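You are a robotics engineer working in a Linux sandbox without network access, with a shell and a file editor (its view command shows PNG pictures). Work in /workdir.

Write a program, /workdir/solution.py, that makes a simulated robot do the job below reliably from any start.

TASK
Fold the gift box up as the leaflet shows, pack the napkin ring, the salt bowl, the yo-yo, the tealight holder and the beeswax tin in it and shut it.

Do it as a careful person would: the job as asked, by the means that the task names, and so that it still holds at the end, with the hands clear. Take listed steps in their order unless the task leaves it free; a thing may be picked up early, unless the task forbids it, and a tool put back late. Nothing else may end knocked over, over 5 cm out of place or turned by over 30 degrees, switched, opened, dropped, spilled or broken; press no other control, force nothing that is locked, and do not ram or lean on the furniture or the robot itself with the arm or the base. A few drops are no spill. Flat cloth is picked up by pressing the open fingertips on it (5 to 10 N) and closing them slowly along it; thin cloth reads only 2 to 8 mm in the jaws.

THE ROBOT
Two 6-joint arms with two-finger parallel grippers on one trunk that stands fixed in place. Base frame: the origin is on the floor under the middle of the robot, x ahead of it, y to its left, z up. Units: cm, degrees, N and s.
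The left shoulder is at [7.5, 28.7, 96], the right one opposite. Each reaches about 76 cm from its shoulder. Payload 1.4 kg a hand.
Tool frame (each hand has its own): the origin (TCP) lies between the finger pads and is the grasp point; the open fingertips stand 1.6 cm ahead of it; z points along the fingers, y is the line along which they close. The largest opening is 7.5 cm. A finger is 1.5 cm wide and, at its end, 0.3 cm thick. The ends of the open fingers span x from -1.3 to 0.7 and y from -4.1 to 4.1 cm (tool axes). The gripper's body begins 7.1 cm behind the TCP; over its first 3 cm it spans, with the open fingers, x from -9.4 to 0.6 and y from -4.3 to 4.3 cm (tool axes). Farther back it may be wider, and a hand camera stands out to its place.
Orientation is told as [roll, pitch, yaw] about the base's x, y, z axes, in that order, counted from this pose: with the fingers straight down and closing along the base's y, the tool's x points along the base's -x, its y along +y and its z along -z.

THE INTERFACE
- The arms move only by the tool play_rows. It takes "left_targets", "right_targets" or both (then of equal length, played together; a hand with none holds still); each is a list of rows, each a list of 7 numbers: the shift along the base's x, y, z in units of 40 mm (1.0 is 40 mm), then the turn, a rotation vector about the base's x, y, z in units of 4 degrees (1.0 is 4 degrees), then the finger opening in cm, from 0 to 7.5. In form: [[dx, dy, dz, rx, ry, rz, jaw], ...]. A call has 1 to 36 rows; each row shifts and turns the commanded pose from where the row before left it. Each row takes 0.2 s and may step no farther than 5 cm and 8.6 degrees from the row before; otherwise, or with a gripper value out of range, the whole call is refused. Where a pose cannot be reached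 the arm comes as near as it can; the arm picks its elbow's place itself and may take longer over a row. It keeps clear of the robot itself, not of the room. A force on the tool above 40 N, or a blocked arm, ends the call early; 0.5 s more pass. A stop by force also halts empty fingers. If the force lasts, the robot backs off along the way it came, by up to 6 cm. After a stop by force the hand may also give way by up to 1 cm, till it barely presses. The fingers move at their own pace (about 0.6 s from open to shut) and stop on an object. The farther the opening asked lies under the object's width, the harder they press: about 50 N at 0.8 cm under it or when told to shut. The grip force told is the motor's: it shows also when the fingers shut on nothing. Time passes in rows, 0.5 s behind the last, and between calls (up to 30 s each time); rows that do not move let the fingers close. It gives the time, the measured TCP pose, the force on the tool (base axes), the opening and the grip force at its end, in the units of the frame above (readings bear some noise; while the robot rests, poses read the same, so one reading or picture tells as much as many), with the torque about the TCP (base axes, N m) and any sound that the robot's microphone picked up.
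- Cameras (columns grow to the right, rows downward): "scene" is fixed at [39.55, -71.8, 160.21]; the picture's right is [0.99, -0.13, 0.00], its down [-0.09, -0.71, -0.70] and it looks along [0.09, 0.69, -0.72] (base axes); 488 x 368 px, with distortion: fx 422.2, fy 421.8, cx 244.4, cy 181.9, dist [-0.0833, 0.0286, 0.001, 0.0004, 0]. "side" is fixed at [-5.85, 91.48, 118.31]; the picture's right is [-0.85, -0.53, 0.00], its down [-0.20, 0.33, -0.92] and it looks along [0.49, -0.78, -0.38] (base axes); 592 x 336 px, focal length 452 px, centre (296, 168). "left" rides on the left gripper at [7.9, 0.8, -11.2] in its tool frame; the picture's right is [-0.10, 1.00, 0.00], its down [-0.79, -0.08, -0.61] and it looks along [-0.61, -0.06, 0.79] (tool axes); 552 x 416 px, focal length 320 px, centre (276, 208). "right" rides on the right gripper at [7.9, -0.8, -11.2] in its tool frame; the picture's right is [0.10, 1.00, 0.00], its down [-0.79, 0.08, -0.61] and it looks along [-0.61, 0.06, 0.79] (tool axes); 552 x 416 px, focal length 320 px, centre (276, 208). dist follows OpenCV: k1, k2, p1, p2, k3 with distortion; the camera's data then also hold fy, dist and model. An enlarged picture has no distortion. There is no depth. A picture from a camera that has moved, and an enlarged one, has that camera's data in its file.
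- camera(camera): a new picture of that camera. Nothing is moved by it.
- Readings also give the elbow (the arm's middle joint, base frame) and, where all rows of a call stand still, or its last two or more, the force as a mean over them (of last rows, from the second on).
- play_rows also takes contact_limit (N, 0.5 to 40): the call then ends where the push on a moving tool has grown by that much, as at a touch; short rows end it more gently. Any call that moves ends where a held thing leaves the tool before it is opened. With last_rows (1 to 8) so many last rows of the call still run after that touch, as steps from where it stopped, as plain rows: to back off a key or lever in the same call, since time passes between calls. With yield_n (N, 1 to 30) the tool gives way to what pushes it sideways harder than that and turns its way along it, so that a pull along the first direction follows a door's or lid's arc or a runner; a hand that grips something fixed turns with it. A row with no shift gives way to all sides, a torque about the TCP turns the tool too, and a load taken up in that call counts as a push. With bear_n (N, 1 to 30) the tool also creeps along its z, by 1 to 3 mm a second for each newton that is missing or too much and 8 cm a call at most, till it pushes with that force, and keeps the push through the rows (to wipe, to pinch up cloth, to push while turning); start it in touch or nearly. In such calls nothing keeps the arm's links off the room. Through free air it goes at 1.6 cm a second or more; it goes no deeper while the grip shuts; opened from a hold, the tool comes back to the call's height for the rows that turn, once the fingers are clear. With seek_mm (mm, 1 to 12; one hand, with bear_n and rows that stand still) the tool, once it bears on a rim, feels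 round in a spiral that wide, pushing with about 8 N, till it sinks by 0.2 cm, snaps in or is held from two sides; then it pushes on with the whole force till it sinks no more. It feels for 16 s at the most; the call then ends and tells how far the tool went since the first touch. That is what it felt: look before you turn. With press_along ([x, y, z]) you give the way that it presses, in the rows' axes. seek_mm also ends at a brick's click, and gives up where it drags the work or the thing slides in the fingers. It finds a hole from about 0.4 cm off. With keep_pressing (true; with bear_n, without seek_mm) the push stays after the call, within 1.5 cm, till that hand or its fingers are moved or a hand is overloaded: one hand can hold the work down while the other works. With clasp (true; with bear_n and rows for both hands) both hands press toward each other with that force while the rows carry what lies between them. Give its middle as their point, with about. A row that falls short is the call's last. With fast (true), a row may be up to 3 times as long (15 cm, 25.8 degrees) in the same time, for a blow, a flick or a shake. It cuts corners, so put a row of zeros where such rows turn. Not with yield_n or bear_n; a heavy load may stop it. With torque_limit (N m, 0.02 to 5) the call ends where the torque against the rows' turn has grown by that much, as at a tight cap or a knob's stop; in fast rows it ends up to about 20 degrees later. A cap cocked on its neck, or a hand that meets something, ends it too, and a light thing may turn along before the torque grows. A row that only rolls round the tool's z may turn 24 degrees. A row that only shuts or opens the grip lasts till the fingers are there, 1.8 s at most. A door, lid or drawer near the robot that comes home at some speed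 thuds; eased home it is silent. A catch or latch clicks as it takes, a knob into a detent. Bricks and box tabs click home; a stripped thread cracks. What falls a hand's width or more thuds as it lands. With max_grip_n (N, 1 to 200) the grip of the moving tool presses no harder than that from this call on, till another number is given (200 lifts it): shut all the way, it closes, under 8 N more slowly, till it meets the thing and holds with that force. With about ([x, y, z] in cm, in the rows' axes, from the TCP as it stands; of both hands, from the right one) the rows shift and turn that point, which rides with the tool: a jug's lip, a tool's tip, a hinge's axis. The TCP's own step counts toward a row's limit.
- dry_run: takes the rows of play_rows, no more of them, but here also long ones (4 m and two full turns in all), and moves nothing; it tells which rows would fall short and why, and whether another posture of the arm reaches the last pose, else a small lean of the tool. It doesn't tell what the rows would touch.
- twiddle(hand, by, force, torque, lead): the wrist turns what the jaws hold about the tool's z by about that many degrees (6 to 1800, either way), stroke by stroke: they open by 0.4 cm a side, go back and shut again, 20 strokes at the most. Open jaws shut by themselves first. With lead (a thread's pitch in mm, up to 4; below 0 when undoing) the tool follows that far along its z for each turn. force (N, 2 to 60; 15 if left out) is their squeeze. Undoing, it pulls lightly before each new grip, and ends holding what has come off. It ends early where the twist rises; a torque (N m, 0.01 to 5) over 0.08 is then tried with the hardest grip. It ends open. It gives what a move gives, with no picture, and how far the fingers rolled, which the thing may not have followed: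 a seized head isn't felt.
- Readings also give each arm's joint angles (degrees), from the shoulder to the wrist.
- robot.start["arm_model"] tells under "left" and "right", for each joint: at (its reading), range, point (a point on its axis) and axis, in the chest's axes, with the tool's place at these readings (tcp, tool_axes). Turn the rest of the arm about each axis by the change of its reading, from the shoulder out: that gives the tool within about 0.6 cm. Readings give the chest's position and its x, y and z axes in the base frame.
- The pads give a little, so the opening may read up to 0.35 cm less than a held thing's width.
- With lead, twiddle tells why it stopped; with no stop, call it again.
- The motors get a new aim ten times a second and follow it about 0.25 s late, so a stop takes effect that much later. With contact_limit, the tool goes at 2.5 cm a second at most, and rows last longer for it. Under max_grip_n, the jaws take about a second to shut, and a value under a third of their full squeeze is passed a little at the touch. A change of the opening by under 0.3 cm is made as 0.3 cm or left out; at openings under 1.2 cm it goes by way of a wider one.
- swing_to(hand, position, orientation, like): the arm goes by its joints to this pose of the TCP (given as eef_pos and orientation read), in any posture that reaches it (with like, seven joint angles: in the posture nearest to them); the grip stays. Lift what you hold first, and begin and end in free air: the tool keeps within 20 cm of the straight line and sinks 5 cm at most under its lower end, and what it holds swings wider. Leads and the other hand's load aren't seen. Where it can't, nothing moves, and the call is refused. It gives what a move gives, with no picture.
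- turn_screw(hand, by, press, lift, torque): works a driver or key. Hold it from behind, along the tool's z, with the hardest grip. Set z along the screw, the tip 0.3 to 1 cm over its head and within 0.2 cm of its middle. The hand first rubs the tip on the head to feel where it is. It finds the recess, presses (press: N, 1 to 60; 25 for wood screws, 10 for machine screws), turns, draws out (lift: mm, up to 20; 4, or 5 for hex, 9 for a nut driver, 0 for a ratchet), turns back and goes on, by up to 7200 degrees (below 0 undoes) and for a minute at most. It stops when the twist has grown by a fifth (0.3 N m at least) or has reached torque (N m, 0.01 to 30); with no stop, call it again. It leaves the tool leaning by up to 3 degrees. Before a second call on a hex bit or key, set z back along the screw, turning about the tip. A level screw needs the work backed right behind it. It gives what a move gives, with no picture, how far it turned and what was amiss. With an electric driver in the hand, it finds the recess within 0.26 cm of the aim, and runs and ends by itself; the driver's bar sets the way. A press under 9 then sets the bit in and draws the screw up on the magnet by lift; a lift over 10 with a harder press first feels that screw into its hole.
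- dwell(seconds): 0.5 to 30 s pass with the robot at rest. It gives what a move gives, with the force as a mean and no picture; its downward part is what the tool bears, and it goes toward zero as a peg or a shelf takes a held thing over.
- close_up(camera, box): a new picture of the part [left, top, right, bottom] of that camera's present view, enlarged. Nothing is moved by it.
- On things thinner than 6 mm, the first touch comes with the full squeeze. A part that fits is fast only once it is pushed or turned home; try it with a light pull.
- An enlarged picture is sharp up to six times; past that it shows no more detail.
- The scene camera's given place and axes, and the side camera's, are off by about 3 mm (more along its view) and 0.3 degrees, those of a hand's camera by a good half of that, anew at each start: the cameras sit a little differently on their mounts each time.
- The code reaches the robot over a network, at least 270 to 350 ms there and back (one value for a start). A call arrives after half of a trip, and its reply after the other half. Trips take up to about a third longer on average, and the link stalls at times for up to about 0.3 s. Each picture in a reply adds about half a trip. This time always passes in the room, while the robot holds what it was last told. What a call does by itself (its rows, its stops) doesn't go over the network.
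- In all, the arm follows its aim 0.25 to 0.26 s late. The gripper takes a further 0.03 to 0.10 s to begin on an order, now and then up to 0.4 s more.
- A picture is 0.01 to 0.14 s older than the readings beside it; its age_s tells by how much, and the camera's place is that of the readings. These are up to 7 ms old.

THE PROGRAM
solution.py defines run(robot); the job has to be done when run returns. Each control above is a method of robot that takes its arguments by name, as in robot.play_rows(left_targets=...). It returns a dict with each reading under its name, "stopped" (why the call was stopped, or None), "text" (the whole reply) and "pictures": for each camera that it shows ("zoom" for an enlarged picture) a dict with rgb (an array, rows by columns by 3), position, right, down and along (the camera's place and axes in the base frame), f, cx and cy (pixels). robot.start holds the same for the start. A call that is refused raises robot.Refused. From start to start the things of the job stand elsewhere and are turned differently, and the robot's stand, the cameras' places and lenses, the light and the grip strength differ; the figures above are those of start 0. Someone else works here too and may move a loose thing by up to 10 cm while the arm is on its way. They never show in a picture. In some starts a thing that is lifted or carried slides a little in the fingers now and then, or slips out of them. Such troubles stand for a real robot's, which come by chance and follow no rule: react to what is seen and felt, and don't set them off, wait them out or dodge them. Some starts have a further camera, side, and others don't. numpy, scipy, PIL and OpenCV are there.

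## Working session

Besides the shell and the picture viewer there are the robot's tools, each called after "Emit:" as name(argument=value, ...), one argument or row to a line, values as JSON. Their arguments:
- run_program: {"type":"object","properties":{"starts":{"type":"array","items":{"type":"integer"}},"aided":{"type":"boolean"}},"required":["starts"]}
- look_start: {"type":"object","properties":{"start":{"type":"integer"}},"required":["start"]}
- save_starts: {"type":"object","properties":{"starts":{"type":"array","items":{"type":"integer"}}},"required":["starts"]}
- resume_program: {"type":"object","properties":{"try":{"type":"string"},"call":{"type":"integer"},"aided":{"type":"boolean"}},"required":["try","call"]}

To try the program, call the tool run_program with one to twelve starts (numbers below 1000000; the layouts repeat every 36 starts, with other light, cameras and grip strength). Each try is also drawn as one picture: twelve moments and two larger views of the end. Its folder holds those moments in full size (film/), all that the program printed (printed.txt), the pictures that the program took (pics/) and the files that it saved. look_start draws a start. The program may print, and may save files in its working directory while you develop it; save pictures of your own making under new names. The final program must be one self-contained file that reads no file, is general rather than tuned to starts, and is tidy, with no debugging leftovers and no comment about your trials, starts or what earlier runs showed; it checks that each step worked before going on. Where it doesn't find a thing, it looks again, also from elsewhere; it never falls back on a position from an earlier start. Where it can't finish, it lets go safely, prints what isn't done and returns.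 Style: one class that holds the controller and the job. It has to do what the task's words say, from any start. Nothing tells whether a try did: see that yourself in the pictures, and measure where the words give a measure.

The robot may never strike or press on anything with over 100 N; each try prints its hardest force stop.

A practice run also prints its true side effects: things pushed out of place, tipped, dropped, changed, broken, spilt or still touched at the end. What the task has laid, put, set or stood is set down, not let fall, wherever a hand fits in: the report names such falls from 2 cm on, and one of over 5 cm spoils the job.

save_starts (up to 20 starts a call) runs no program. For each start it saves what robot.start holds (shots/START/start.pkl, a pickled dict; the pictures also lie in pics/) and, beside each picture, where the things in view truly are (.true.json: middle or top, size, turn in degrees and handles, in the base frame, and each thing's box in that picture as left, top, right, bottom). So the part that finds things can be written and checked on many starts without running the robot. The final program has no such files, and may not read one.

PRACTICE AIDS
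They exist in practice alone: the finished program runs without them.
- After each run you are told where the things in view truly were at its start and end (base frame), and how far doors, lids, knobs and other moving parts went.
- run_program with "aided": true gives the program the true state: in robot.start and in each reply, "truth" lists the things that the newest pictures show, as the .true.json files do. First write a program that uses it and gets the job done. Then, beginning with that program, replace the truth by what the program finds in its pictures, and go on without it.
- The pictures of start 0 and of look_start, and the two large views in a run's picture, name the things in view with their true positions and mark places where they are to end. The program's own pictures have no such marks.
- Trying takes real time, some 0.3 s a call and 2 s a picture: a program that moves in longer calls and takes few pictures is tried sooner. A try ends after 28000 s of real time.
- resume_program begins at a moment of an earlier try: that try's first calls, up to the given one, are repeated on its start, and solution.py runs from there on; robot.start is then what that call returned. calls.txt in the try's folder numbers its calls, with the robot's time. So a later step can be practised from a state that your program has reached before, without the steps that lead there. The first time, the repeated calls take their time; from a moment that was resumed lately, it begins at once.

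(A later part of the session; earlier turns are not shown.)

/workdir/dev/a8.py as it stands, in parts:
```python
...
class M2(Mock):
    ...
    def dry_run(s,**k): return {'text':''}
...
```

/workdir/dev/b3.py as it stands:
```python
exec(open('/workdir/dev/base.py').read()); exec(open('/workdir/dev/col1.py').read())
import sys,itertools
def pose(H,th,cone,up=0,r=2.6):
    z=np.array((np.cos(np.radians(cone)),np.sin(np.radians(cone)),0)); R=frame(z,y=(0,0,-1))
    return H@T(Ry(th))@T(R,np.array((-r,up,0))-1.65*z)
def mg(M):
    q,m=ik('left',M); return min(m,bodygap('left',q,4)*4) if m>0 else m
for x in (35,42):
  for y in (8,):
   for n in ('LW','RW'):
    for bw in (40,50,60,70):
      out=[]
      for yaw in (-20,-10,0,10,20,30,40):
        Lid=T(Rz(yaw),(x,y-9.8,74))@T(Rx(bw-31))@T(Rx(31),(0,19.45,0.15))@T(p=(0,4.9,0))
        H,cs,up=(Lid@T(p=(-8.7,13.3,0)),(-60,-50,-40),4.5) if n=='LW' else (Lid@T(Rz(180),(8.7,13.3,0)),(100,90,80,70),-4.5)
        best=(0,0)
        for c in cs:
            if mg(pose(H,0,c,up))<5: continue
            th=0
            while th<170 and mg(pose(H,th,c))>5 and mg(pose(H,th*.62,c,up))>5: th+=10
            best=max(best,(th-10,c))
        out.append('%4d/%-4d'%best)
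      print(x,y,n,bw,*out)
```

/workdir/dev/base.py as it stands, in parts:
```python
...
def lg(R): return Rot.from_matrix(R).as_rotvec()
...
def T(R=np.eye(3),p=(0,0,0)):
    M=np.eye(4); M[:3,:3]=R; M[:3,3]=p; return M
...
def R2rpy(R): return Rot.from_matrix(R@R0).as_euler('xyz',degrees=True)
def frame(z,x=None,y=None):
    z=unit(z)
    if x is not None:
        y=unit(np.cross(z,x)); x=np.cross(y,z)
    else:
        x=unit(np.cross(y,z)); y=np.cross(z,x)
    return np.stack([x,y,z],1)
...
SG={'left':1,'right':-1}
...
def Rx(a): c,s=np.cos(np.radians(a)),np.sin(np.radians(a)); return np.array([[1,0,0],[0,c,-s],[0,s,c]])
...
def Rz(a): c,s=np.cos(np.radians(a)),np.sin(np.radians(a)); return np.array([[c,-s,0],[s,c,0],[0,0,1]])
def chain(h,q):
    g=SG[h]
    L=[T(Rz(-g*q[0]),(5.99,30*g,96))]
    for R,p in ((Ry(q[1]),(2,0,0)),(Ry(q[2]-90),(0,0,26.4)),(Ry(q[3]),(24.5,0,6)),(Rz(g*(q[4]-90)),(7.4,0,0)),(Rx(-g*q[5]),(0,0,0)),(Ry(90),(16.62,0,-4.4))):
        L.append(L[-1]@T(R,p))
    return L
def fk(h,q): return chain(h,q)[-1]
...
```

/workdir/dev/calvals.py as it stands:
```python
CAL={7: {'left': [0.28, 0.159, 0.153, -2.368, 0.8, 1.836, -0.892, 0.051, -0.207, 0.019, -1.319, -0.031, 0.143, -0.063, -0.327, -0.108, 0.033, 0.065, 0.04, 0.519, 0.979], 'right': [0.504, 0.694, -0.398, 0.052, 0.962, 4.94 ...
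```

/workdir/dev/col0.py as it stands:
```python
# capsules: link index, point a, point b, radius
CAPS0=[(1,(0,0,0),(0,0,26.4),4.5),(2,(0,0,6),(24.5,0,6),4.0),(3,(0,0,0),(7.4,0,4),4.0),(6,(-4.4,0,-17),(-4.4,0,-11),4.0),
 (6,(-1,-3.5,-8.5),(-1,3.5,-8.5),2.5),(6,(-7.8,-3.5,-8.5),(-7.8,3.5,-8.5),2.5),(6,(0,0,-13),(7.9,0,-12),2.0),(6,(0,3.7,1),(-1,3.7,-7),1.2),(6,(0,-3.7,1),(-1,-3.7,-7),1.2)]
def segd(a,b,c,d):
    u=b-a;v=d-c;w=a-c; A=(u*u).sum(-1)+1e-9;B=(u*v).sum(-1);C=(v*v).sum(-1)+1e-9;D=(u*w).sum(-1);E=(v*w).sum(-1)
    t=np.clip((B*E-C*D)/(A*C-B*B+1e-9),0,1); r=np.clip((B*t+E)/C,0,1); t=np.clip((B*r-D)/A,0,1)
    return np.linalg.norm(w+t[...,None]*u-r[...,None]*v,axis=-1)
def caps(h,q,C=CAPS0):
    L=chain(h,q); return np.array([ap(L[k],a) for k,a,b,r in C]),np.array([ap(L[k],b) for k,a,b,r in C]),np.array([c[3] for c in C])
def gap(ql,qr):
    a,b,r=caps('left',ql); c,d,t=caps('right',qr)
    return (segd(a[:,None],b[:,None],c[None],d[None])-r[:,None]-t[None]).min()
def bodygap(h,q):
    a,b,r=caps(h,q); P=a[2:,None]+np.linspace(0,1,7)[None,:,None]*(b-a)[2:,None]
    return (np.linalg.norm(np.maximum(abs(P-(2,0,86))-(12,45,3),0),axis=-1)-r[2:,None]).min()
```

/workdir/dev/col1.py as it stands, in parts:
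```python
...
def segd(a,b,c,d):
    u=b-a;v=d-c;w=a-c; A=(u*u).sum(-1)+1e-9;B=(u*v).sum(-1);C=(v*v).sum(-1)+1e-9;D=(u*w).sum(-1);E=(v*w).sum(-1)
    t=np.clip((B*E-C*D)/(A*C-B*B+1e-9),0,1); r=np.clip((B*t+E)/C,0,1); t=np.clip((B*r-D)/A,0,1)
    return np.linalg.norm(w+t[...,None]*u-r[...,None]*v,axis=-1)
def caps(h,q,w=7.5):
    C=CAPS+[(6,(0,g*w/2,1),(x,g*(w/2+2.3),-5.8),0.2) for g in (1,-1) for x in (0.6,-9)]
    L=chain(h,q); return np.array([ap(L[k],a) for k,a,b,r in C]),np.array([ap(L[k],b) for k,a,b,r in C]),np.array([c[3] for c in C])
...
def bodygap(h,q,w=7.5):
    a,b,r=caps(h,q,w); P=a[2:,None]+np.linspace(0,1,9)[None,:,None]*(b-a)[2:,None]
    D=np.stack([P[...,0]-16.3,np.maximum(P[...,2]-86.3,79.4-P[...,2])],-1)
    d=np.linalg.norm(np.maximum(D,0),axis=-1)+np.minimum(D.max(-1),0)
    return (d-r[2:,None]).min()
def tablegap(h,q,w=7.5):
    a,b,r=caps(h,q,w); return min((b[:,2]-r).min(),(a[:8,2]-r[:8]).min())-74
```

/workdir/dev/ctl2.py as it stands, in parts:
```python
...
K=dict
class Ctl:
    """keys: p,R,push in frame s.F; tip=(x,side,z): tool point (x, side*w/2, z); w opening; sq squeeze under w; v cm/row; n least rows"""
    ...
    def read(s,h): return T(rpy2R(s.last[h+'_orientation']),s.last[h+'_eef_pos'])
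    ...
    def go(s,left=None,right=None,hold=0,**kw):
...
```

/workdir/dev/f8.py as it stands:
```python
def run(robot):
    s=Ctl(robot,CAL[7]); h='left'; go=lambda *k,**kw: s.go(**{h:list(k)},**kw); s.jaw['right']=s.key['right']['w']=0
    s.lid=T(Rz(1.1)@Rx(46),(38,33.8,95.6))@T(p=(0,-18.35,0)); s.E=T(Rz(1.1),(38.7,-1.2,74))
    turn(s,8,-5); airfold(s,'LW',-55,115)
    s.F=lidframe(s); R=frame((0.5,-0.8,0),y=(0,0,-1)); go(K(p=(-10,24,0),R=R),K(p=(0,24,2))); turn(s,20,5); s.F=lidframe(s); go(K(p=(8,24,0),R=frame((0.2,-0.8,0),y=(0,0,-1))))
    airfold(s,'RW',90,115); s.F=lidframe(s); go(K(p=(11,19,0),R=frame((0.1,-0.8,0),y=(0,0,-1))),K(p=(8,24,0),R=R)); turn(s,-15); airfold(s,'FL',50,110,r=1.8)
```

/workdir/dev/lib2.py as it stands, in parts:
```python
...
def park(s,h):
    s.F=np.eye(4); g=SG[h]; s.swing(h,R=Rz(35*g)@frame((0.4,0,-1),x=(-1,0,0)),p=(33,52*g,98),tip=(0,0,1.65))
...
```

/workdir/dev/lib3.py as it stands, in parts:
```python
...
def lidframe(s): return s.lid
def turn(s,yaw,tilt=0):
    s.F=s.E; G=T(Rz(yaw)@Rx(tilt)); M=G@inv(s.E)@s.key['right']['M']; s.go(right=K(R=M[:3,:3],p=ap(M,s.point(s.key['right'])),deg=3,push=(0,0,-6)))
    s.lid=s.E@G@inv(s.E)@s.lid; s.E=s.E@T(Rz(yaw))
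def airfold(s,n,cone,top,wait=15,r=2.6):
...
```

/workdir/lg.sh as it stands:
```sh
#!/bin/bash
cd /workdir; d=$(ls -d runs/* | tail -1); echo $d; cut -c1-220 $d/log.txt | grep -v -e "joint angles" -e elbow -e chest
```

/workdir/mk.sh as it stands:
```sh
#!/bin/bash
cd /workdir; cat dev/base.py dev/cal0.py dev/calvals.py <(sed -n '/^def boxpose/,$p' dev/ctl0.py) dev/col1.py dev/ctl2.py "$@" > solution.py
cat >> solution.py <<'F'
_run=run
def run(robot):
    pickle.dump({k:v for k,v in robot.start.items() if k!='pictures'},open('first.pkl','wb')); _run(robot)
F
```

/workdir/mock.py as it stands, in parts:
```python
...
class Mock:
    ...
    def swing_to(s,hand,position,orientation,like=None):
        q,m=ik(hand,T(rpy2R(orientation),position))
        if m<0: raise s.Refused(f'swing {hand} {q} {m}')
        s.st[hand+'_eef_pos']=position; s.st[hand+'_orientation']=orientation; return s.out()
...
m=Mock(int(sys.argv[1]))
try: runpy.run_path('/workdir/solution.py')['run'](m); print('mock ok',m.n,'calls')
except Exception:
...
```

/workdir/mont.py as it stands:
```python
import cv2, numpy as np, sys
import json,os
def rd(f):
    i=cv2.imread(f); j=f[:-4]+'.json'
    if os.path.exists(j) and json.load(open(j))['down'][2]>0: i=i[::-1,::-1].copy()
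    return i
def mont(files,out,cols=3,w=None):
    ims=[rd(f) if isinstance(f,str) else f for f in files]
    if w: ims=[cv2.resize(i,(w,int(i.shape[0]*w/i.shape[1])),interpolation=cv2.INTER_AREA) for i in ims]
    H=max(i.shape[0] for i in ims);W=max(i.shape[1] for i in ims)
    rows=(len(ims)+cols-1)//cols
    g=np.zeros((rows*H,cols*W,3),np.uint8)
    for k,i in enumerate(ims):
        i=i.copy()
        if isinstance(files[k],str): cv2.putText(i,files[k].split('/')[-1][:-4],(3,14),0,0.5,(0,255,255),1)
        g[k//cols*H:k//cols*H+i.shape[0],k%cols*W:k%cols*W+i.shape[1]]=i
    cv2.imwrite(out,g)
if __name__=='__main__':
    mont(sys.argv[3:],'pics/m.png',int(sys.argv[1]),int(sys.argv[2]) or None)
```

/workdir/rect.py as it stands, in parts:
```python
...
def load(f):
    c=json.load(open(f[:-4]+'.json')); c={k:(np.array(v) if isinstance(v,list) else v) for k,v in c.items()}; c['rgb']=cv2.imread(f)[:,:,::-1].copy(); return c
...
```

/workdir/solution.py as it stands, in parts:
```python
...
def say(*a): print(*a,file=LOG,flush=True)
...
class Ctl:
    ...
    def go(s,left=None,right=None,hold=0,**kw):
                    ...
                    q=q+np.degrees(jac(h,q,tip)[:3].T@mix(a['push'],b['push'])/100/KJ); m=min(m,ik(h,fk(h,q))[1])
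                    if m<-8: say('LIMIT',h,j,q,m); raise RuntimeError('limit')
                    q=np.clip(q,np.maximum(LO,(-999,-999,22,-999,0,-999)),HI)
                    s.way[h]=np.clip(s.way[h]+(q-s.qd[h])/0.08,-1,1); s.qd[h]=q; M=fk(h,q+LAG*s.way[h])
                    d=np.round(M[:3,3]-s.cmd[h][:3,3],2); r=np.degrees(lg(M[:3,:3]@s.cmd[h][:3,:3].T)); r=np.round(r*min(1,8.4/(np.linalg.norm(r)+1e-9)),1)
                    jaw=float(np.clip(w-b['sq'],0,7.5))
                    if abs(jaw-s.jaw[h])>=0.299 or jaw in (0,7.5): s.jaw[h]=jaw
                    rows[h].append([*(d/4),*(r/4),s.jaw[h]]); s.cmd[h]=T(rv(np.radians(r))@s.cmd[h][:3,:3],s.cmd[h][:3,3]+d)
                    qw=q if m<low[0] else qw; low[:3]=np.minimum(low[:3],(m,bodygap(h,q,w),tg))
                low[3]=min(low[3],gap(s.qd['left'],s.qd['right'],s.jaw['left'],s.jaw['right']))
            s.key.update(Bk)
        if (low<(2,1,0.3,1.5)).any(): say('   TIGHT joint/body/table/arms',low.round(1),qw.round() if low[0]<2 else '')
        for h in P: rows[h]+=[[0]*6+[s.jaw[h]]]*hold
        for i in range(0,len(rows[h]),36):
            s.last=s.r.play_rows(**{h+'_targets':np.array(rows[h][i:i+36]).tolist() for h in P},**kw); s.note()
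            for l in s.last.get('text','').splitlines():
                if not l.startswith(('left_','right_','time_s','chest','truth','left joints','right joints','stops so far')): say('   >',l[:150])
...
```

```bash
cd /workdir && ./lg.sh; tail -1 runs/054*/calls.txt; python3 mont.py 3 480 runs/054*/pics/*zoom.png
```

```text
runs/054_start7
   > left hand out of reach, approached as far as the arm can: row 6 (row 6: the arm would meet the robot's body; short by 1.2 cm and 4.0 degrees)
LW grip box-0.9,-0.7,6 tilt 8 FW=90 WT=89 LS=90 RS=89 LID=-2 LBE=91 RBE=89 l[1.2 6.1 5.7] dR[19 -5  2] w5.32 g0 F[ 0 -3  1]
LW roll box-0.9,-0.7,6 tilt 8 FW=90 WT=89 LS=90 RS=89 LID=-2 LBE=91 RBE=89 l[1.9 5.8 7.7] dR[ 11  -5 -15] w0.0 g25 F[-1  0 -1]
   > left hand out of reach, approached as far as the arm can: row 6 (row 6: joint 4 at its end (1 is at the shoulder); short by 0.3 cm and 4.0 degrees)
LW roll box-0.8,-0.8,6 tilt 8 FW=90 WT=89 LS=90 RS=89 LID=-2 LBE=91 RBE=89 l[2.7 5.6 7.9] dR[ -1 -39 -20] w0.0 g26 F[-1 -1 -1]
held box-0.9,-0.7,6 tilt 7 FW=90 WT=89 LS=90 RS=89 LID=-2 LBE=91 RBE=89
LW free box-0.9,-0.7,6 tilt 7 FW=90 WT=89 LS=90 RS=89 LBE=91 RBE=89 LID=-2 l[ 0.8 10.   8. ] dR[ 13 -39 -15] w4.0 g0 F[ 0 -1 -1]
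   > left hand out of reach, approached as far as the arm can: row 10 (row 10: joint 4 at its end (1 is at the shoulder); short by 0.6 cm and 5.0 degrees)
   > left hand out of reach, approached as far as the arm can: row 1 (row 1: joint 4 at its end (1 is at the shoulder); short by 1.8 cm and 4.0 degrees)
RW grip box-3.7,-1.9,24 tilt 12 FW=90 WT=89 FL=-11 LS=90 LID=-2 RS=89 LBE=91 RBE=89 l[-0.5 -3.4  1.4] dR[ 5 36 11] w0.86 g37 F[-1 -1  0]
   > stopped in row 12 (left hand): the held thing left the tool; the commanded pose is now the measured one
STOPPED stopped in row 12 (left hand): the held thing left the tool; the commanded pose is now the measured one
RW roll box-4.0,-2.0,25 tilt 13 FW=90 WT=90 LID=-3 LS=90 RS=89 LBE=91 RBE=89 l[ 0.6 -3.5  3.2] dR[0 0 0] w0.0 g42 F[0 0 0]
LIMIT left 4 [ -29.92   -8.62  122.11   80.9    37.21 -127.87] -9.87016237371165
168 498.0 s play_rows
```

```bash
cd /workdir && grep -l dry_run dev/*.py; cat dev/e9.py dev/a9b.py | cut -c1-260
```

```text
dev/a8.py
dev/e10.py
dev/e16.py
def run(robot):
    s=Ctl(robot,CAL[7])
    Rh=frame((0,0,-1),x=(-1,0,0))
    def RP(lean): return Ry(-lean)@frame((0,0,-1),x=(0,-1,0))   # tool y = -box x : finger +y is outer/lower
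    tip=s.tip['right']=(0,3.85,1.55)
    P=lambda lean,x,z,y=-1: s.pose(RP(lean),(x,y,z),tip)
    def ang(): return [t['now'] for t in s.last['truth'] if t['name']=='gift box left side'][0]
    st=lambda t: s.state(t,('right',),tip)
    s.swing('left',s.pose(Rh,(5,0,8))); s.swing('right',P(40,-16,8))
    s.go(left=s.pose(Rh,(5,0,1.5))); s.go(left=s.pose(Rh,(5,0,0.3)),push={'left':(0,0,-18)})
    for lean in (45,30,15):
        s.B=boxpose(s.last['truth'])
        s.go(right=P(lean,-14.6,1.5),hold=1)
        s.go(right=P(lean,-14.6,0),step=0.5,push={'right':(0,0,-3)}); st('down %d'%lean)
        for f in (4,8,12):
            s.go(right=P(lean,-14,0),push={'right':(f,0,-3)}); st(' push %d'%f)
            if ang()>2: break
        s.zoom('right',(-14.3,-1,0),1.5)
        if ang()>2: break
        for z in (0,0.5,1,1.5):
            s.go(right=P(lean,-14,z),push={'right':(8,0,0)}); st('  lift %.1f'%z)
        if ang()>15: break
        s.go(right=P(lean,-16,2),step=1,push={'right':(0,0,0)})
    else: return
    s.go(right=P(lean,-13,0.3),step=1,push={'right':(0,0,0)}); st('in')
    s.B=boxpose(s.last['truth'])
    for a in (45,70,90,105,120,140):
        a0=ang(); r=3.5
        arc=lambda a: P(min(45,max(110-a,25)),-9.15-r*np.cos(np.radians(a))-0.2*np.sin(np.radians(a)),r*np.sin(np.radians(a))+0.1)
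        s.go(right=[arc(b) for b in np.linspace(max(a0-15,10),a,5)],step=0.7,hold=2); st('bend %d'%a)
        s.go(right=[arc(b) for b in np.linspace(a,max(a-65,10),3)],step=0.7,hold=2); st('   free')
    s.last=robot.dwell(seconds=30); st('later')
exec(open('/workdir/dev/base.py').read()); exec(open('/workdir/dev/col0.py').read())
import re
S=[]
for e in pickle.load(open('/workdir/dev/dry2.pkl','rb')):
    m=re.search(r'fall short: row (\d+)',e['text']); k=int(m[1])-1 if m else 35
    if k<7: continue
    Q=[(ik(h,e['M'][k][h])[0]+ik(h,e['M'][k-1][h])[0])/2 for h in SG]
    S.append(([chain(h,q) for h,q in zip(SG,Q)],e['jaw'],bool(m)))
LK=np.array([s[0] for s in S]); JW=np.array([s[1] for s in S]); HIT=np.array([s[2] for s in S])
Bd=[]
for e in pickle.load(open('/workdir/dev/dry1.pkl','rb')):
    m=re.search(r'(left|right) hand would fall short: row (\d+)',e['text'])
    if e['body'] and int(m[2])>7: h=m[1];k=int(m[2])-1; Bd.append((chain(h,(ik(h,e['M'][k][h])[0]+ik(h,e['M'][k-1][h])[0])/2),e['jaw']))
BL=np.array([b[0] for b in Bd]); BJ=np.array([b[1] for b in Bd])
# link, mirrored in y?, jaw share, a, b, r
C=[(1,0,0,(0,0,0,0,0,26.4,4.5)),(2,0,0,(0,0,6,24.5,0,6,3.5)),(3,0,0,(1,0,0,7.4,0,5,4)),(3,0,0,(0,-2,0,0,2,0,3)),(6,0,0,(-4.4,0,-17,-4.4,0,-11,3.5)),
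 (6,0,0,(-1,-3.5,-8.5,-1,3.5,-8.5,2)),(6,0,0,(-7.8,-3.5,-8.5,-7.8,3.5,-8.5,2)),(6,0,0,(0,0,-13,7.9,0,-12,1)),(6,1,.5,(0,0,1,-0.5,0.3,-7,1)),(6,1,.5,(0,0,1,-7,0.3,-7,1))]
x0=np.r_[np.concatenate([c[3] for c in C]),14,89,83].astype(float)
def cp(x,L,jw):
    A=[];B=[];R=[]
    for i,(k,mi,sh,_) in enumerate(C):
        p=x[7*i:7*i+7]
        for g in ((1,-1) if mi else (1,)):
            for out,v in ((A,p[:3]),(B,p[3:6])):
                v=(v+np.outer(jw*sh,(0,1,0)))*(1,g,1); out.append(np.einsum('nij,nj->ni',L[:,k,:3,:3],v)+L[:,k,:3,3])
            R.append(p[6])
    return np.stack(A,1),np.stack(B,1),np.array(R)
def res(x):
    a,b,r=cp(x,LK[:,0],JW); c,d,t=cp(x,LK[:,1],JW)
    g=(segd(a[:,:,None],b[:,:,None],c[:,None],d[:,None])-r[:,None]-t[None]).min((1,2))
    a,b,r=cp(x,BL,BJ); P=a[:,2:,None]+np.linspace(0,1,9)[:,None]*(b-a)[:,2:,None]
    D=np.stack([P[...,0]-x[-3],np.maximum(P[...,2]-x[-2],x[-1]-P[...,2])],-1)
    bg=(np.linalg.norm(np.maximum(D,0),axis=-1)+np.minimum(D.max(-1),0)-r[2:,None]).min((1,2))
    return np.r_[np.where(HIT,g,np.minimum(g,0)),bg,(x-x0)*0.3]
w=np.r_[np.tile([2,2,2,2,2,2,9],len(C)),9,9,9]; lo=x0-w; lo[6:-3:7]=0.2; w[56:59]=w[63:66]=0.5; lo[56:59]=x0[56:59]-.5; lo[63:66]=x0[63:66]-.5
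sol=least_squares(res,x0,bounds=(lo,x0+w),loss='soft_l1',f_scale=0.4,max_nfev=40); x=sol.x
for i,c in enumerate(C): print(c[:3],x[7*i:7*i+7].round(1))
print(x[-3:]); n=len(S); print(np.percentile(sol.fun[:n],[1,5,25,50,75,95,99]),np.percentile(sol.fun[n:n+len(Bd)],[1,5,25,50,75,95,99]))
```

```bash
cd /workdir && cat > dev/e17.py <<'E'
def run(robot):
    s=Ctl(robot,CAL[7]); park(s,'right'); rng=np.random.default_rng(3); out=[]; h='left'
    for q0 in ([20,15,85,50,90,0],[50,25,80,50,90,0],[0,10,100,40,90,0]):
        q0=np.array(q0,float); M0=fk(h,q0); robot.swing_to(hand=h,position=M0[:3,3].tolist(),orientation=R2rpy(M0[:3,:3]).tolist(),like=np.insert(q0,2,0).tolist()); n=0
        while n<70:
            q=rng.uniform([-40,-40,60,-60,15,-110],[95,45,165,85,165,110]); a,b,r=caps(h,q); P=np.vstack([a[3:],b[3:]])
            near=min(np.linalg.norm(P[:,:2]-(6,30),axis=1).min(),np.linalg.norm(P[:,:2]-(5,0),axis=1).min())
            Q=[q0+(q-q0)*t for t in np.linspace(0.3,1,36)]
            if near>8 or min(min(bodygap(h,x),tablegap(h,x)) for x in Q[::5])<2: continue
            Ms=[M0]+[fk(h,x) for x in Q]; n+=1
            rows=[[*((B[:3,3]-A[:3,3])/4),*(np.degrees(lg(B[:3,:3]@A[:3,:3].T))/4),7.5] for A,B in zip(Ms,Ms[1:])]
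            out.append((Q,robot.dry_run(left_targets=np.array(rows).tolist())['text']))
    pickle.dump(out,open('dry3.pkl','wb'))
E
./mk.sh dev/lib2.py dev/e17.py
```

```text
(no output)
```

Emit:
run_program(
  starts=[7],
  aided=true,
)

```text
start 7: the program ran to its end; ended at 80 s after 214 calls; force stops 0; side effects: none; picture: runs/055_start7/film.png
truly, at the start (base frame, cm): gift box middle [42.7, 7.7, 74.1], turned 23.0 degrees; napkin ring middle [27.1, -15.5, 75.2], turned 51.0 degrees; gift box inside top [42.7, 7.9, 74.3], turned 23.0 degrees; salt bowl middle [35.4, -21.7, 75.2], turned -157.0 degrees; yo-yo middle [56.1, -23.1, 75.2], turned 11.0 degrees; tealight holder middle [25.9, -23.5, 75.2], turned -94.0 degrees; beeswax tin middle [42.2, -41.3, 75.0], turned 75.0 degrees; gift box left side middle [32.1, 3.1, 74.1], turned to 0.0 degrees (shut 90.0, open 0.0); gift box left front ear middle [37.0, -8.1, 74.1], turned to -0.0 degrees (shut 90.0, open 0.0); gift box left back ear middle [27.3, 14.2, 74.1], turned to 0.0 degrees (shut 90.0, open 0.0); gift box front wall middle [47.6, -3.4, 74.1], turned to -0.0 degrees (shut 90.0, open 0.0); gift box back wall middle [37.9, 18.8, 74.1], turned to -0.0 degrees (shut 90.0, open 0.0); gift box wall top middle [48.7, -6.0, 74.1], turned to -0.0 degrees (shut 90.0, open 0.0); gift box inner wall middle [49.8, -8.5, 74.1], turned to 0.0 degrees (shut 90.0, open 0.0); gift box left lid wing middle [23.5, 25.6, 74.1], turned to 0.0 degrees (shut 90.0, open 0.0); gift box right side middle [53.4, 12.3, 74.1], turned to 0.0 degrees (shut 90.0, open 0.0)
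truly, at the end (base frame, cm): gift box middle [42.7, 7.7, 74.1], turned 23.0 degrees; napkin ring middle [27.1, -15.5, 75.2], turned 51.0 degrees; gift box inside top [42.7, 7.9, 74.3], turned 23.0 degrees; salt bowl middle [35.4, -21.7, 75.2], turned -157.0 degrees; yo-yo middle [56.1, -23.1, 75.2], turned 11.0 degrees; tealight holder middle [25.9, -23.5, 75.2], turned -94.0 degrees; beeswax tin middle [42.2, -41.3, 75.0], turned 75.0 degrees; gift box right lid wing middle [43.0, 34.0, 74.1], turned to 0.0 degrees (shut 90.0, open 0.0); gift box right back ear middle [48.6, 23.4, 74.1], turned to 0.0 degrees (shut 90.0, open 0.0); gift box lid middle [33.3, 29.5, 74.1], turned to 0.0 degrees (shut 90.0, open 0.0); gift box back wall middle [37.9, 18.8, 74.1], turned to -0.0 degrees (shut 90.0, open 0.0); gift box right side middle [53.4, 12.3, 74.1], turned to 0.0 degrees (shut 90.0, open 0.0); gift box lid flap middle [28.9, 39.7, 74.1], turned to 0.0 degrees (shut 90.0, open 0.0); gift box left lid wing middle [23.5, 25.6, 74.1], turned to 0.0 degrees (shut 90.0, open 0.0); gift box left back ear middle [27.3, 14.2, 74.1], turned to 0.0 degrees (shut 90.0, open 0.0); gift box left side middle [32.1, 3.1, 74.1], turned to 0.0 degrees (shut 90.0, open 0.0)
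truly, parts that move: gift box left side turns from 90 (shut) to 0 (open) degrees: 0 at the start, 0 to 0 on the way, 0 at the end; gift box left front ear turns from 90 (shut) to 0 (open) degrees: -0 at the start, -0 to -0 on the way, -0 at the end; gift box left back ear turns from 90 (shut) to 0 (open) degrees: 0 at the start, 0 to 0 on the way, 0 at the end; gift box front wall turns from 90 (shut) to 0 (open) degrees: -0 at the start, -0 to -0 on the way, -0 at the end; gift box back wall turns from 90 (shut) to 0 (open) degrees: -0 at the start, -0 to -0 on the way, -0 at the end; gift box wall top turns from 90 (shut) to 0 (open) degrees: -0 at the start, -0 to -0 on the way, -0 at the end; gift box inner wall turns from 90 (shut) to 0 (open) degrees: 0 at the start, 0 to 0 on the way, 0 at the end; gift box left lid wing turns from 90 (shut) to 0 (open) degrees: 0 at the start, 0 to 0 on the way, 0 at the end
```

```bash
cd /workdir && cp runs/055*/dry3.pkl dev/ && cat > dev/a10.py <<'E'
exec(open('/workdir/dev/base.py').read()); exec(open('/workdir/dev/col1.py').read())
import re,collections
D=pickle.load(open('dev/dry3.pkl','rb')); why=collections.Counter(); rows=[]
for Q,t in D:
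    m=re.search(r'\(row (\d+): ([^;]*)',t); why[m[2] if m else None]+=1
    k=int(m[1])-1 if m else 35
    if k<1: continue
    q=(Q[k]+Q[k-1])/2; a,b,r=caps('left',q)
    f=lambda p0,p1,i0: (lambda d:(round(d.min(),1),int(d.argmin())+i0))(segd(a[i0:],b[i0:],np.array(p0,float),np.array(p1,float))-r[i0:])
    rows.append((bool(m),f((6,30,86),(6,30,96),2),f(a[0],b[0],3),f((5,0,86),(5,0,140),1),q.round()))
print(why)
for j,n in ((1,'ped'),(2,'upper'),(3,'mast')):
    for hit in (True,False):
        print(n,hit,sorted([(float(r[j][0]),r[j][1]) for r in rows if r[0]==hit and min(r[1:4])==r[j]])[:(60 if hit else 8)])
E
python3 dev/a10.py
```

```text
Counter({None: 161, "the arm would meet the robot's body": 46, 'the arm would meet the other arm': 3})
ped True []
ped False [(4.4, 6), (7.0, 7)]
upper True [(3.5, 7), (3.9, 7), (4.0, 7), (4.2, 7), (4.4, 10), (4.5, 7), (5.2, 7), (5.7, 9), (6.0, 7)]
upper False [(5.2, 7), (5.8, 6), (5.8, 8), (6.5, 11), (6.8, 5), (6.8, 11), (12.7, 7), (14.2, 7)]
mast True [(-2.8, 2), (-1.9, 3), (-0.4, 5), (-0.2, 6), (-0.1, 7), (0.0, 6), (-0.0, 8), (0.1, 11), (0.2, 7), (0.4, 8), (0.7, 7), (0.7, 8), (0.8, 6), (0.8, 9), (0.9, 11), (1.0, 2), (1.0, 5), (1.0, 8), (1.4, 6), (1.4, 7), (1.5, 5), (1.6, 3), (1.7, 1), (1.7, 11), (1.9, 8), (2.0, 6), (2.4, 5), (2.8, 10), (3.6, 8), (4.2, 10), (4.4, 7), (4.7, 1), (4.7, 5), (5.2, 3), (5.2, 5), (7.7, 10), (8.1, 7), (8.4, 7), (11.0, 7), (11.5, 8)]
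mast False [(-3.1, 2), (-2.5, 1), (-2.5, 2), (-2.4, 2), (-2.4, 3), (-1.7, 2), (-1.5, 3), (-1.2, 2)]
```

```bash
cd /workdir && cat > dev/a10.py <<'E'
exec(open('/workdir/dev/base.py').read()); exec(open('/workdir/dev/col1.py').read())
import re,collections
D=pickle.load(open('dev/dry3.pkl','rb')); S=[]
for Q,t in D:
    m=re.search(r'\(row (\d+): ([^;]*)',t); k=int(m[1])-1 if m else 35
    if k<1 or (m and 'other' in m[2]): continue
    q=(Q[k]+Q[k-1])/2; S.append((bool(m),q,*caps('left',q)))
hit=np.array([s[0] for s in S]); A=np.array([s[2] for s in S]); B=np.array([s[3] for s in S]); r=S[0][4]
def parts(x):
    v=lambda *p: np.array(p,float)
    return np.stack([(segd(A[:,1:],B[:,1:],v(x[0],0,86),v(x[0],0,x[2]))-r[1:]).min(1)-x[1],(segd(A[:,2:],B[:,2:],v(6,30,86),v(6,30,96))-r[2:]).min(1)-x[3],(segd(A[:,3:],B[:,3:],A[:,:1],B[:,:1])-r[3:]).min(1)-x[4],(segd(A[:,1:],B[:,1:],v(x[5],-x[8],x[6]),v(x[5],x[8],x[6]))-r[1:]).min(1)-x[7]],1)
def res(x): g=parts(x).min(1); return np.where(hit,g,np.minimum(g,0))
best=min((least_squares(res,[x0,3,160,5,4.3,hx,hz,5,1],loss='soft_l1',f_scale=.5) for x0 in (0,4) for hx in (0,8) for hz in (90,125,140)),key=lambda s:s.cost); print(best.x,best.cost)
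P=parts(best.x)
for i in np.where(abs(best.fun)>0.8)[0]: print(hit[i],P[i].round(1),S[i][1].round(),fk('left',S[i][1])[:3,3].round())
print(collections.Counter(P[hit].argmin(1)))
E
python3 dev/a10.py; cat > /tmp/t.py <<'E'
import re
src=open('/workdir/solution.py').read().replace("qw=q if m<low[0] else qw;","qw=q if m<low[0] else qw; (h=='left') and say('Q',j,q.round(),chain(h,q)[3][:3,3].round(),chain(h,q)[4][:3,3].round(),M[:3,3].round(),round(bodygap(h,q,w),1));")
open('/workdir/solution.py','w').write(src)
E
./mk.sh dev/lib2.py dev/lib3.py dev/f8.py; python3 /tmp/t.py; python3 mock.py 7 54; grep ^Q /tmp/mock/log.txt | head -16
```

```text
[  1.76   0.43 147.46   5.34   4.44   5.84 149.31   0.49  14.78] 9.00730414438599
False [-1.1 28.9 17.8 14.3] [ 93. -10. 104.   9. 111. -96.] [ 14. -14. 122.]
True [ 1.  30.9 16.7  6. ] [79. -7. 72. 59. 49. 43.] [ -1.  -4. 125.]
True [ 3.  35.8 17.1  6.2] [84. -1. 80.  8. 74. 98.] [  2. -17. 134.]
True [ 4.   5.1 -0.9 19.9] [ 65.   9. 131.  78.  42. -17.] [ 0. 15. 94.]
True [ 1.9 21.7 15.9 12.7] [ 72.  -1.  80.  81.  22. -50.] [  1.  -1. 116.]
True [ 1.3  5.9  1.  19.5] [ 79.  15. 125.  79.  35. -25.] [-4. 13. 95.]
True [ 1.  33.  17.4  3.7] [ 85. -20.  89.  24.  61. -92.] [  5.  -8. 135.]
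True [ 0.9  9.8  9.  23.9] [ 74. -17. 136.  21.  50.  16.] [ 2.  0. 97.]
True [ 2.  20.5 15.7 16.9] [ 89. -34. 127.   3.  90.  39.] [  3.  -6. 117.]
True [26.9  1.   1.6 24.3] [-17. -13. 158.  19.  26.   5.] [25. 20. 90.]
True [ 2.8 13.9 13.  25.8] [ 69. -30. 139.  -1.  26.   2.] [  2.  -0. 108.]
True [ 8.8  1.9  1.3 29.2] [ 78. -35. 149.  61.  75.  93.] [ 1. 14. 91.]
False [22.6 -1.   0.5 25.6] [-24. -34. 163.  54.  46. 107.] [21. 21. 90.]
Counter({np.int64(0): 21, np.int64(3): 15, np.int64(2): 9, np.int64(1): 1})
mock ok 30 calls
Q 0 [ -1. -34. 122.  50.  86.   2.] [ 18.  30. 125.] [ 23.  30. 119.] [ 31.  29. 104.] 19.2
Q 0 [ -8. -36. 126.  49.  77.   1.] [ 17.  32. 123.] [ 22.  32. 118.] [ 29.  30. 103.] 17.9
Q 0 [-16. -38. 130.  49.  68.  -1.] [ 16.  33. 122.] [ 21.  34. 116.] [ 28.  30. 101.] 16.6
Q 0 [-24. -38. 133.  50.  60.  -4.] [ 16.  34. 121.] [ 20.  36. 114.] [ 27.  30. 100.] 15.3
Q 0 [-32. -37. 137.  51.  51.  -9.] [ 15.  36. 119.] [ 18.  38. 113.] [26. 31. 98.] 14.0
Q 0 [-40. -34. 139.  54.  44. -15.] [ 15.  38. 117.] [ 17.  40. 110.] [25. 31. 97.] 12.1
Q 0 [-48. -30. 141.  58.  39. -24.] [ 15.  40. 116.] [ 16.  41. 108.] [24. 32. 96.] 9.9
Q 0 [-55. -22. 142.  62.  35. -34.] [ 15.  43. 113.] [ 15.  43. 106.] [23. 33. 95.] 7.7
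Q 0 [-61. -13. 143.  67.  33. -44.] [ 15.  46. 111.] [ 14.  45. 104.] [22. 33. 93.] 5.5
Q 1 [-59. -16. 146.  61.  33. -40.] [ 15.  45. 110.] [ 14.  44. 103.] [22. 32. 92.] 4.6
Q 1 [-56. -18. 150.  56.  32. -35.] [ 15.  43. 109.] [ 14.  42. 102.] [22. 31. 91.] 3.7
Q 1 [-53. -20. 154.  50.  32. -30.] [ 15.  42. 108.] [ 15.  41. 101.] [22. 30. 90.] 2.7
Q 2 [-53. -20. 154.  50.  32. -30.] [ 15.  42. 108.] [ 15.  41. 101.] [22. 30. 90.] 3.3
Q 2 [-53. -20. 154.  50.  32. -30.] [ 15.  42. 108.] [ 15.  41. 101.] [22. 30. 90.] 3.9
Q 2 [-53. -20. 154.  50.  32. -30.] [ 15.  42. 108.] [ 15.  41. 101.] [22. 30. 90.] 4.4
Q 2 [-53. -20. 154.  50.  32. -30.] [ 15.  42. 108.] [ 15.  41. 101.] [22. 30. 90.] 4.7
```

```bash
cd /workdir && python3 - <<'E'
s=open('/workdir/dev/col1.py').read()
s=s.replace("    return (d-r[2:,None]).min()\n","""    v=lambda *p: np.array(p,float); g=SG[h]
    return min((d-r[2:,None]).min(),(segd(a[1:],b[1:],v(1.8,0,86),v(1.8,0,150))-r[1:]).min()-2,(segd(a[2:],b[2:],v(6,30*g,86),v(6,30*g,96))-r[2:]).min()-5.7,(segd(a[3:],b[3:],a[0],b[0])-r[3:]).min()-4.8)
""")
open('/workdir/dev/col1.py','w').write(s)
E
python3 - <<'E'
exec(open('/workdir/dev/base.py').read()); exec(open('/workdir/dev/col1.py').read())
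for q in ([-24,-38,133,50,60,-4],[-32,-37,137,51,51,-9],[-40,-34,139,54,44,-15]): print(bodygap('left',np.array(q,float)))
E
sed -i 's/for yaw in (-20,-10,0,10,20,30,40)/for yaw in ((-50,-40,-30,-20,-10,0,10) if n=="LW" else (10,20,30,40))/; s/for bw in (40,50,60,70)/for bw in (31,40,50,60)/; s/for y in (8,)/for y in (0,8,16)/' dev/b3.py; python3 dev/b3.py
```

```text
2.34195395260769
0.5563220415473573
-0.7519441295846176
35 0 LW 31    0/0      90/-40   100/-40   110/-40     0/0       0/0       0/0   
35 0 LW 40    0/0      90/-40   100/-40   110/-50   120/-50     0/0       0/0   
35 0 LW 50   80/-40    80/-40    90/-40   100/-60   110/-60     0/0       0/0   
35 0 LW 60   80/-40    80/-40    80/-40    80/-40    80/-60    80/-60    40/-60 
35 0 RW 31  100/90    140/70    120/70      0/0   
35 0 RW 40  110/90    140/80    150/80      0/0   
35 0 RW 50  130/90    150/80    160/90    160/80  
35 0 RW 60  130/100   150/100   160/100   160/100 
35 8 LW 31    0/0       0/0     100/-40   110/-40     0/0       0/0       0/0   
35 8 LW 40    0/0       0/0     100/-40   110/-40   120/-60     0/0       0/0   
35 8 LW 50    0/0      90/-40    90/-40   100/-40   100/-50     0/0       0/0   
35 8 LW 60   80/-40    90/-40    90/-40    80/-40    80/-40    80/-60    60/-60 
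35 8 RW 31   50/100    80/90     40/80      0/0   
35 8 RW 40   80/100   100/90    120/80      0/0   
35 8 RW 50  100/100   120/90    130/90      0/0   
35 8 RW 60   90/100   120/100   150/90    160/100 
35 16 LW 31    0/0       0/0       0/0       0/0       0/0       0/0       0/0   
35 16 LW 40    0/0       0/0       0/0     100/-40   110/-40    20/-50     0/0   
35 16 LW 50    0/0       0/0       0/0     100/-40   100/-40     0/0       0/0   
35 16 LW 60    0/0       0/0      90/-40    90/-40    80/-40     0/0       0/0   
35 16 RW 31    0/0      10/100     0/100     0/0   
35 16 RW 40    0/0      30/100    60/100    40/90  
35 16 RW 50    0/0      50/100    70/100     0/0   
35 16 RW 60    0/0      40/100    80/100    90/100 
42 0 LW 31    0/0       0/0      90/-40   100/-40   120/-50     0/0       0/0   
42 0 LW 40    0/0      70/-40    90/-40   100/-40   110/-50   130/-60     0/0   
42 0 LW 50    0/0      70/-40    80/-40    90/-40   100/-60   110/-60    80/-60 
42 0 LW 60    0/0      70/-40    80/-40    70/-40    80/-60    80/-60    60/-60 
42 0 RW 31  100/90    130/80    140/90    120/70  
42 0 RW 40  110/90    140/80    160/80    160/80  
42 0 RW 50  120/100   150/80    160/90    160/100 
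42 0 RW 60  130/100   150/90    160/100   160/100 
42 8 LW 31    0/0       0/0      80/-40   100/-40   110/-40     0/0       0/0   
42 8 LW 40    0/0       0/0      90/-40   100/-40   100/-40   120/-60     0/0   
42 8 LW 50    0/0      80/-40    80/-40    90/-40    90/-40   100/-50     0/0   
42 8 LW 60    0/0      80/-40    80/-40    80/-40    80/-40    80/-50    80/-60 
42 8 RW 31   40/100    90/90    120/80    120/70  
42 8 RW 40   80/100   110/90    130/80    150/80  
42 8 RW 50   80/100   120/90    150/80    160/80  
42 8 RW 60    0/0     130/100   150/90    160/100 
42 16 LW 31    0/0       0/0       0/0       0/0     110/-40     0/0       0/0   
42 16 LW 40    0/0       0/0       0/0      90/-40   100/-40   110/-40     0/0   
42 16 LW 50    0/0       0/0      90/-40    90/-40   100/-40   100/-40     0/0   
42 16 LW 60    0/0       0/0      90/-40    90/-40    80/-40    80/-40    80/-60 
42 16 RW 31    0/0      20/100    80/90     40/80  
42 16 RW 40    0/0      50/100    90/90    120/80  
42 16 RW 50    0/0      70/100   110/90    120/90  
42 16 RW 60    0/0      10/100   120/100   140/90  
```

```bash
cd /workdir && cat > dev/f8.py <<'E'
def run(robot):
    s=Ctl(robot,CAL[7]); h='left'; go=lambda *k,**kw: s.go(**{h:list(k)},**kw); s.jaw['right']=s.key['right']['w']=0
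    s.lid=T(Rz(1.1)@Rx(46),(38,33.8,95.6))@T(p=(0,-18.35,0)); s.E=T(Rz(1.1),(38.7,-1.2,74))
    turn(s,-13,-5); airfold(s,'LW',-45,108)
    s.F=lidframe(s); R=frame((0.7,-0.7,0),y=(0,0,-1)); go(K(p=(-12,23,4),R=R),K(p=(-2,24,3))); turn(s,37,9); s.F=lidframe(s); go(K(p=(11,21,0),R=frame((0.2,-0.8,0),y=(0,0,-1))))
    airfold(s,'RW',90,115); s.F=lidframe(s); go(K(p=(11,20,1),R=frame((0.1,-0.8,0),y=(0,0,-1))),K(p=(11,24,0),R=R)); turn(s,-15,-7); airfold(s,'FL',50,110,r=1.8)
E
./mk.sh dev/lib2.py dev/lib3.py dev/f8.py && python3 mock.py 7 54; grep TIGHT /tmp/mock/log.txt
```

```text
mock ok 30 calls
```

Emit:
resume_program(
  try="053_start7",
  call=154,
  aided=true,
)

```text
start 7: the program ran to its end; ended at 571 s after 30 calls; force stops 0; side effects: gift box front is still touched; gift box inner is still touched; picture: runs/056_start7/film.png
truly, at the start (base frame, cm): gift box middle [42.7, 7.7, 74.1], turned 23.0 degrees; napkin ring middle [27.1, -15.5, 75.2], turned 51.0 degrees; gift box inside top [42.7, 7.9, 74.3], turned 23.0 degrees; salt bowl middle [35.4, -21.7, 75.2], turned -157.0 degrees; yo-yo middle [56.1, -23.1, 75.2], turned 11.0 degrees; tealight holder middle [25.9, -23.5, 75.2], turned -94.0 degrees; beeswax tin middle [42.2, -41.3, 75.0], turned 75.0 degrees; gift box left side middle [32.1, 3.1, 74.1], turned to 0.0 degrees (shut 90.0, open 0.0); gift box left front ear middle [37.0, -8.1, 74.1], turned to -0.0 degrees (shut 90.0, open 0.0); gift box left back ear middle [27.3, 14.2, 74.1], turned to 0.0 degrees (shut 90.0, open 0.0); gift box front wall middle [47.6, -3.4, 74.1], turned to -0.0 degrees (shut 90.0, open 0.0); gift box back wall middle [37.9, 18.8, 74.1], turned to -0.0 degrees (shut 90.0, open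 0.0); gift box wall top middle [48.7, -6.0, 74.1], turned to -0.0 degrees (shut 90.0, open 0.0); gift box inner wall middle [49.8, -8.5, 74.1], turned to 0.0 degrees (shut 90.0, open 0.0); gift box left lid wing middle [23.5, 25.6, 74.1], turned to 0.0 degrees (shut 90.0, open 0.0); gift box right side middle [53.4, 12.3, 74.1], turned to 0.0 degrees (shut 90.0, open 0.0)
truly, at the end (base frame, cm): gift box middle [36.6, 7.5, 75.9], turned 12.0 degrees; napkin ring middle [27.1, -15.5, 75.2], turned 51.0 degrees; gift box inside top [36.6, 7.7, 76.1], turned 12.0 degrees; salt bowl middle [35.4, -21.7, 75.2], turned -157.0 degrees; yo-yo middle [56.1, -23.1, 75.2], turned 11.0 degrees; tealight holder middle [25.9, -23.5, 75.2], turned -94.0 degrees; beeswax tin middle [42.2, -41.3, 75.0], turned 75.0 degrees; gift box front wall middle [38.7, -2.2, 76.6], turned to 89.5 degrees (shut 90.0, open 0.0); gift box wall top middle [38.7, -2.4, 79.0], turned to 90.3 degrees (shut 90.0, open 0.0); gift box lid flap middle [31.3, 33.1, 95.3], turned to 63.0 degrees (shut 90.0, open 0.0); gift box left side middle [27.8, 5.2, 78.3], turned to 90.5 degrees (shut 90.0, open 0.0); gift box right side middle [45.7, 8.9, 78.3], turned to 89.2 degrees (shut 90.0, open 0.0); gift box lid middle [32.6, 27.0, 87.2], turned to -0.4 degrees (shut 90.0, open 0.0); gift box right lid wing middle [42.1, 28.0, 88.7], turned to 65.2 degrees (shut 90.0, open 0.0); gift box left lid wing middle [23.4, 24.2, 88.7], turned to 63.0 degrees (shut 90.0, open 0.0); gift box left back ear middle [28.6, 14.7, 80.0], turned to 90.9 degrees (shut 90.0, open 0.0)
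truly, parts that move: gift box left side turns from 90 (shut) to 0 (open) degrees: 0 at the start, 0 to 90.5 on the way, 90.5 at the end; gift box left front ear turns from 90 (shut) to 0 (open) degrees: -0 at the start, -0 to -0 on the way, -0 at the end; gift box left back ear turns from 90 (shut) to 0 (open) degrees: 0 at the start, 0 to 90.9 on the way, 90.9 at the end; gift box front wall turns from 90 (shut) to 0 (open) degrees: -0 at the start, -0 to 89.5 on the way, 89.5 at the end; gift box back wall turns from 90 (shut) to 0 (open) degrees: -0 at the start, -0 to -0 on the way, -0 at the end; gift box wall top turns from 90 (shut) to 0 (open) degrees: -0 at the start, -0 to 90.3 on the way, 90.3 at the end; gift box inner wall turns from 90 (shut) to 0 (open) degrees: 0 at the start, 0 to 91.3 on the way, 90.4 at the end; gift box left lid wing turns from 90 (shut) to 0 (open) degrees: 0 at the start, -1.6 to 107.2 on the way, 63 at the end
```

```bash
cd /workdir && ./lg.sh; tail -1 runs/056*/calls.txt; python3 mont.py 3 480 runs/056*/pics/*zoom.png
```

```text
runs/056_start7
LW grip box1.7,0.1,-11 tilt 11 FW=90 IW=91 WT=89 LW=-2 LS=90 RS=89 LBE=91 l[-2.7  0.1  0.4] dR[0 0 0] w0.24 g34 F[1 0 0]
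LW roll box1.9,0.2,-11 tilt 11 FW=90 IW=91 WT=90 LW=51 LS=90 RS=89 LBE=91 l[-1.6  0.3  2.2] dR[ 1 -1  0] w0.24 g34 F[-1  0 -1]
LW roll box2.4,0.3,-13 tilt 11 FW=90 IW=91 WT=90 LW=107 LID=-2 FL=-11 LS=90 RS=89 LBE=91 l[0.5 0.6 2.5] dR[1 0 0] w0.24 g34 F[ 0  3 -1]
held box2.4,0.2,-13 tilt 11 FW=90 IW=91 WT=90 LW=107 LID=-2 FL=-11 LS=90 RS=89 LBE=91
LW free box2.3,0.2,-13 tilt 11 FW=90 IW=91 WT=90 LW=63 FL=-2 LS=90 RS=89 LID=-2 LBE=91 l[-1.1  4.7  2.5] dR[0 0 0] w3.97 g0 F[-1 -2  1]
RW grip box-3.3,-1.1,21 tilt 18 FW=90 IW=91 WT=90 RW=-2 LS=90 RS=89 LBE=91 l[-2.4 -0.   0.4] dR[1 0 0] w0.24 g34 F[2 0 1]
RW roll box-3.5,-1.1,22 tilt 18 FW=90 IW=91 WT=90 RW=53 LID=-2 LS=90 RS=89 RBE=89 l[-1.3 -0.3  2.2] dR[-1 -2  0] w0.24 g34 F[-4 -3  0]
RW roll box-4.0,-1.1,24 tilt 19 FW=90 IW=91 WT=90 RW=110 FL=-5 LID=-8 LS=90 RS=89 LW=63 l[ 0.6 -0.8  1.2] dR[-3 -3  2] w0.24 g34 F[-3 -2  0]
held box-4.0,-1.2,24 tilt 19 FW=90 IW=91 WT=90 RW=111 FL=-4 LID=-8 LS=90 RS=89 LW=63
RW free box-4.0,-1.2,24 tilt 19 FW=90 IW=91 WT=90 FL=-2 RW=65 LS=90 RS=89 LID=-2 LBE=91 l[-0.8 -4.7  2.6] dR[0 0 0] w4.02 g0 F[ 1  1 -1]
FL grip box-2.0,-1.0,11 tilt 10 FW=90 IW=91 WT=90 LS=90 LID=-2 RS=89 RW=65 LW=63 l[-1.9  0.   0.1] dR[-1  0  0] w0.24 g33 F[0 1 1]
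FL roll box-2.1,-0.9,12 tilt 10 FW=90 IW=91 FL=54 WT=90 LS=90 RS=89 RW=65 LW=63 l[-0.8 -0.2  1.7] dR[-1 -2  1] w0.24 g34 F[0 2 2]
FL roll box-1.9,-0.8,11 tilt 10 IW=90 FW=90 FL=106 WT=90 RW=65 LS=90 LW=63 RS=89 l[1.6 0.4 2.1] dR[ 1 -5  0] w0.24 g33 F[2 2 1]
held box-2.0,-0.8,11 tilt 10 IW=90 FW=90 FL=107 WT=90 RW=65 LS=90 LW=63 RS=89
FL free box-1.9,-0.7,11 tilt 11 IW=90 FW=90 WT=90 FL=63 LS=90 RS=89 RW=65 LW=63 l[-2.7 -0.1  6.5] dR[0 0 0] w4.02 g0 F[ 1  0 -2]
184 571.1 s camera
```

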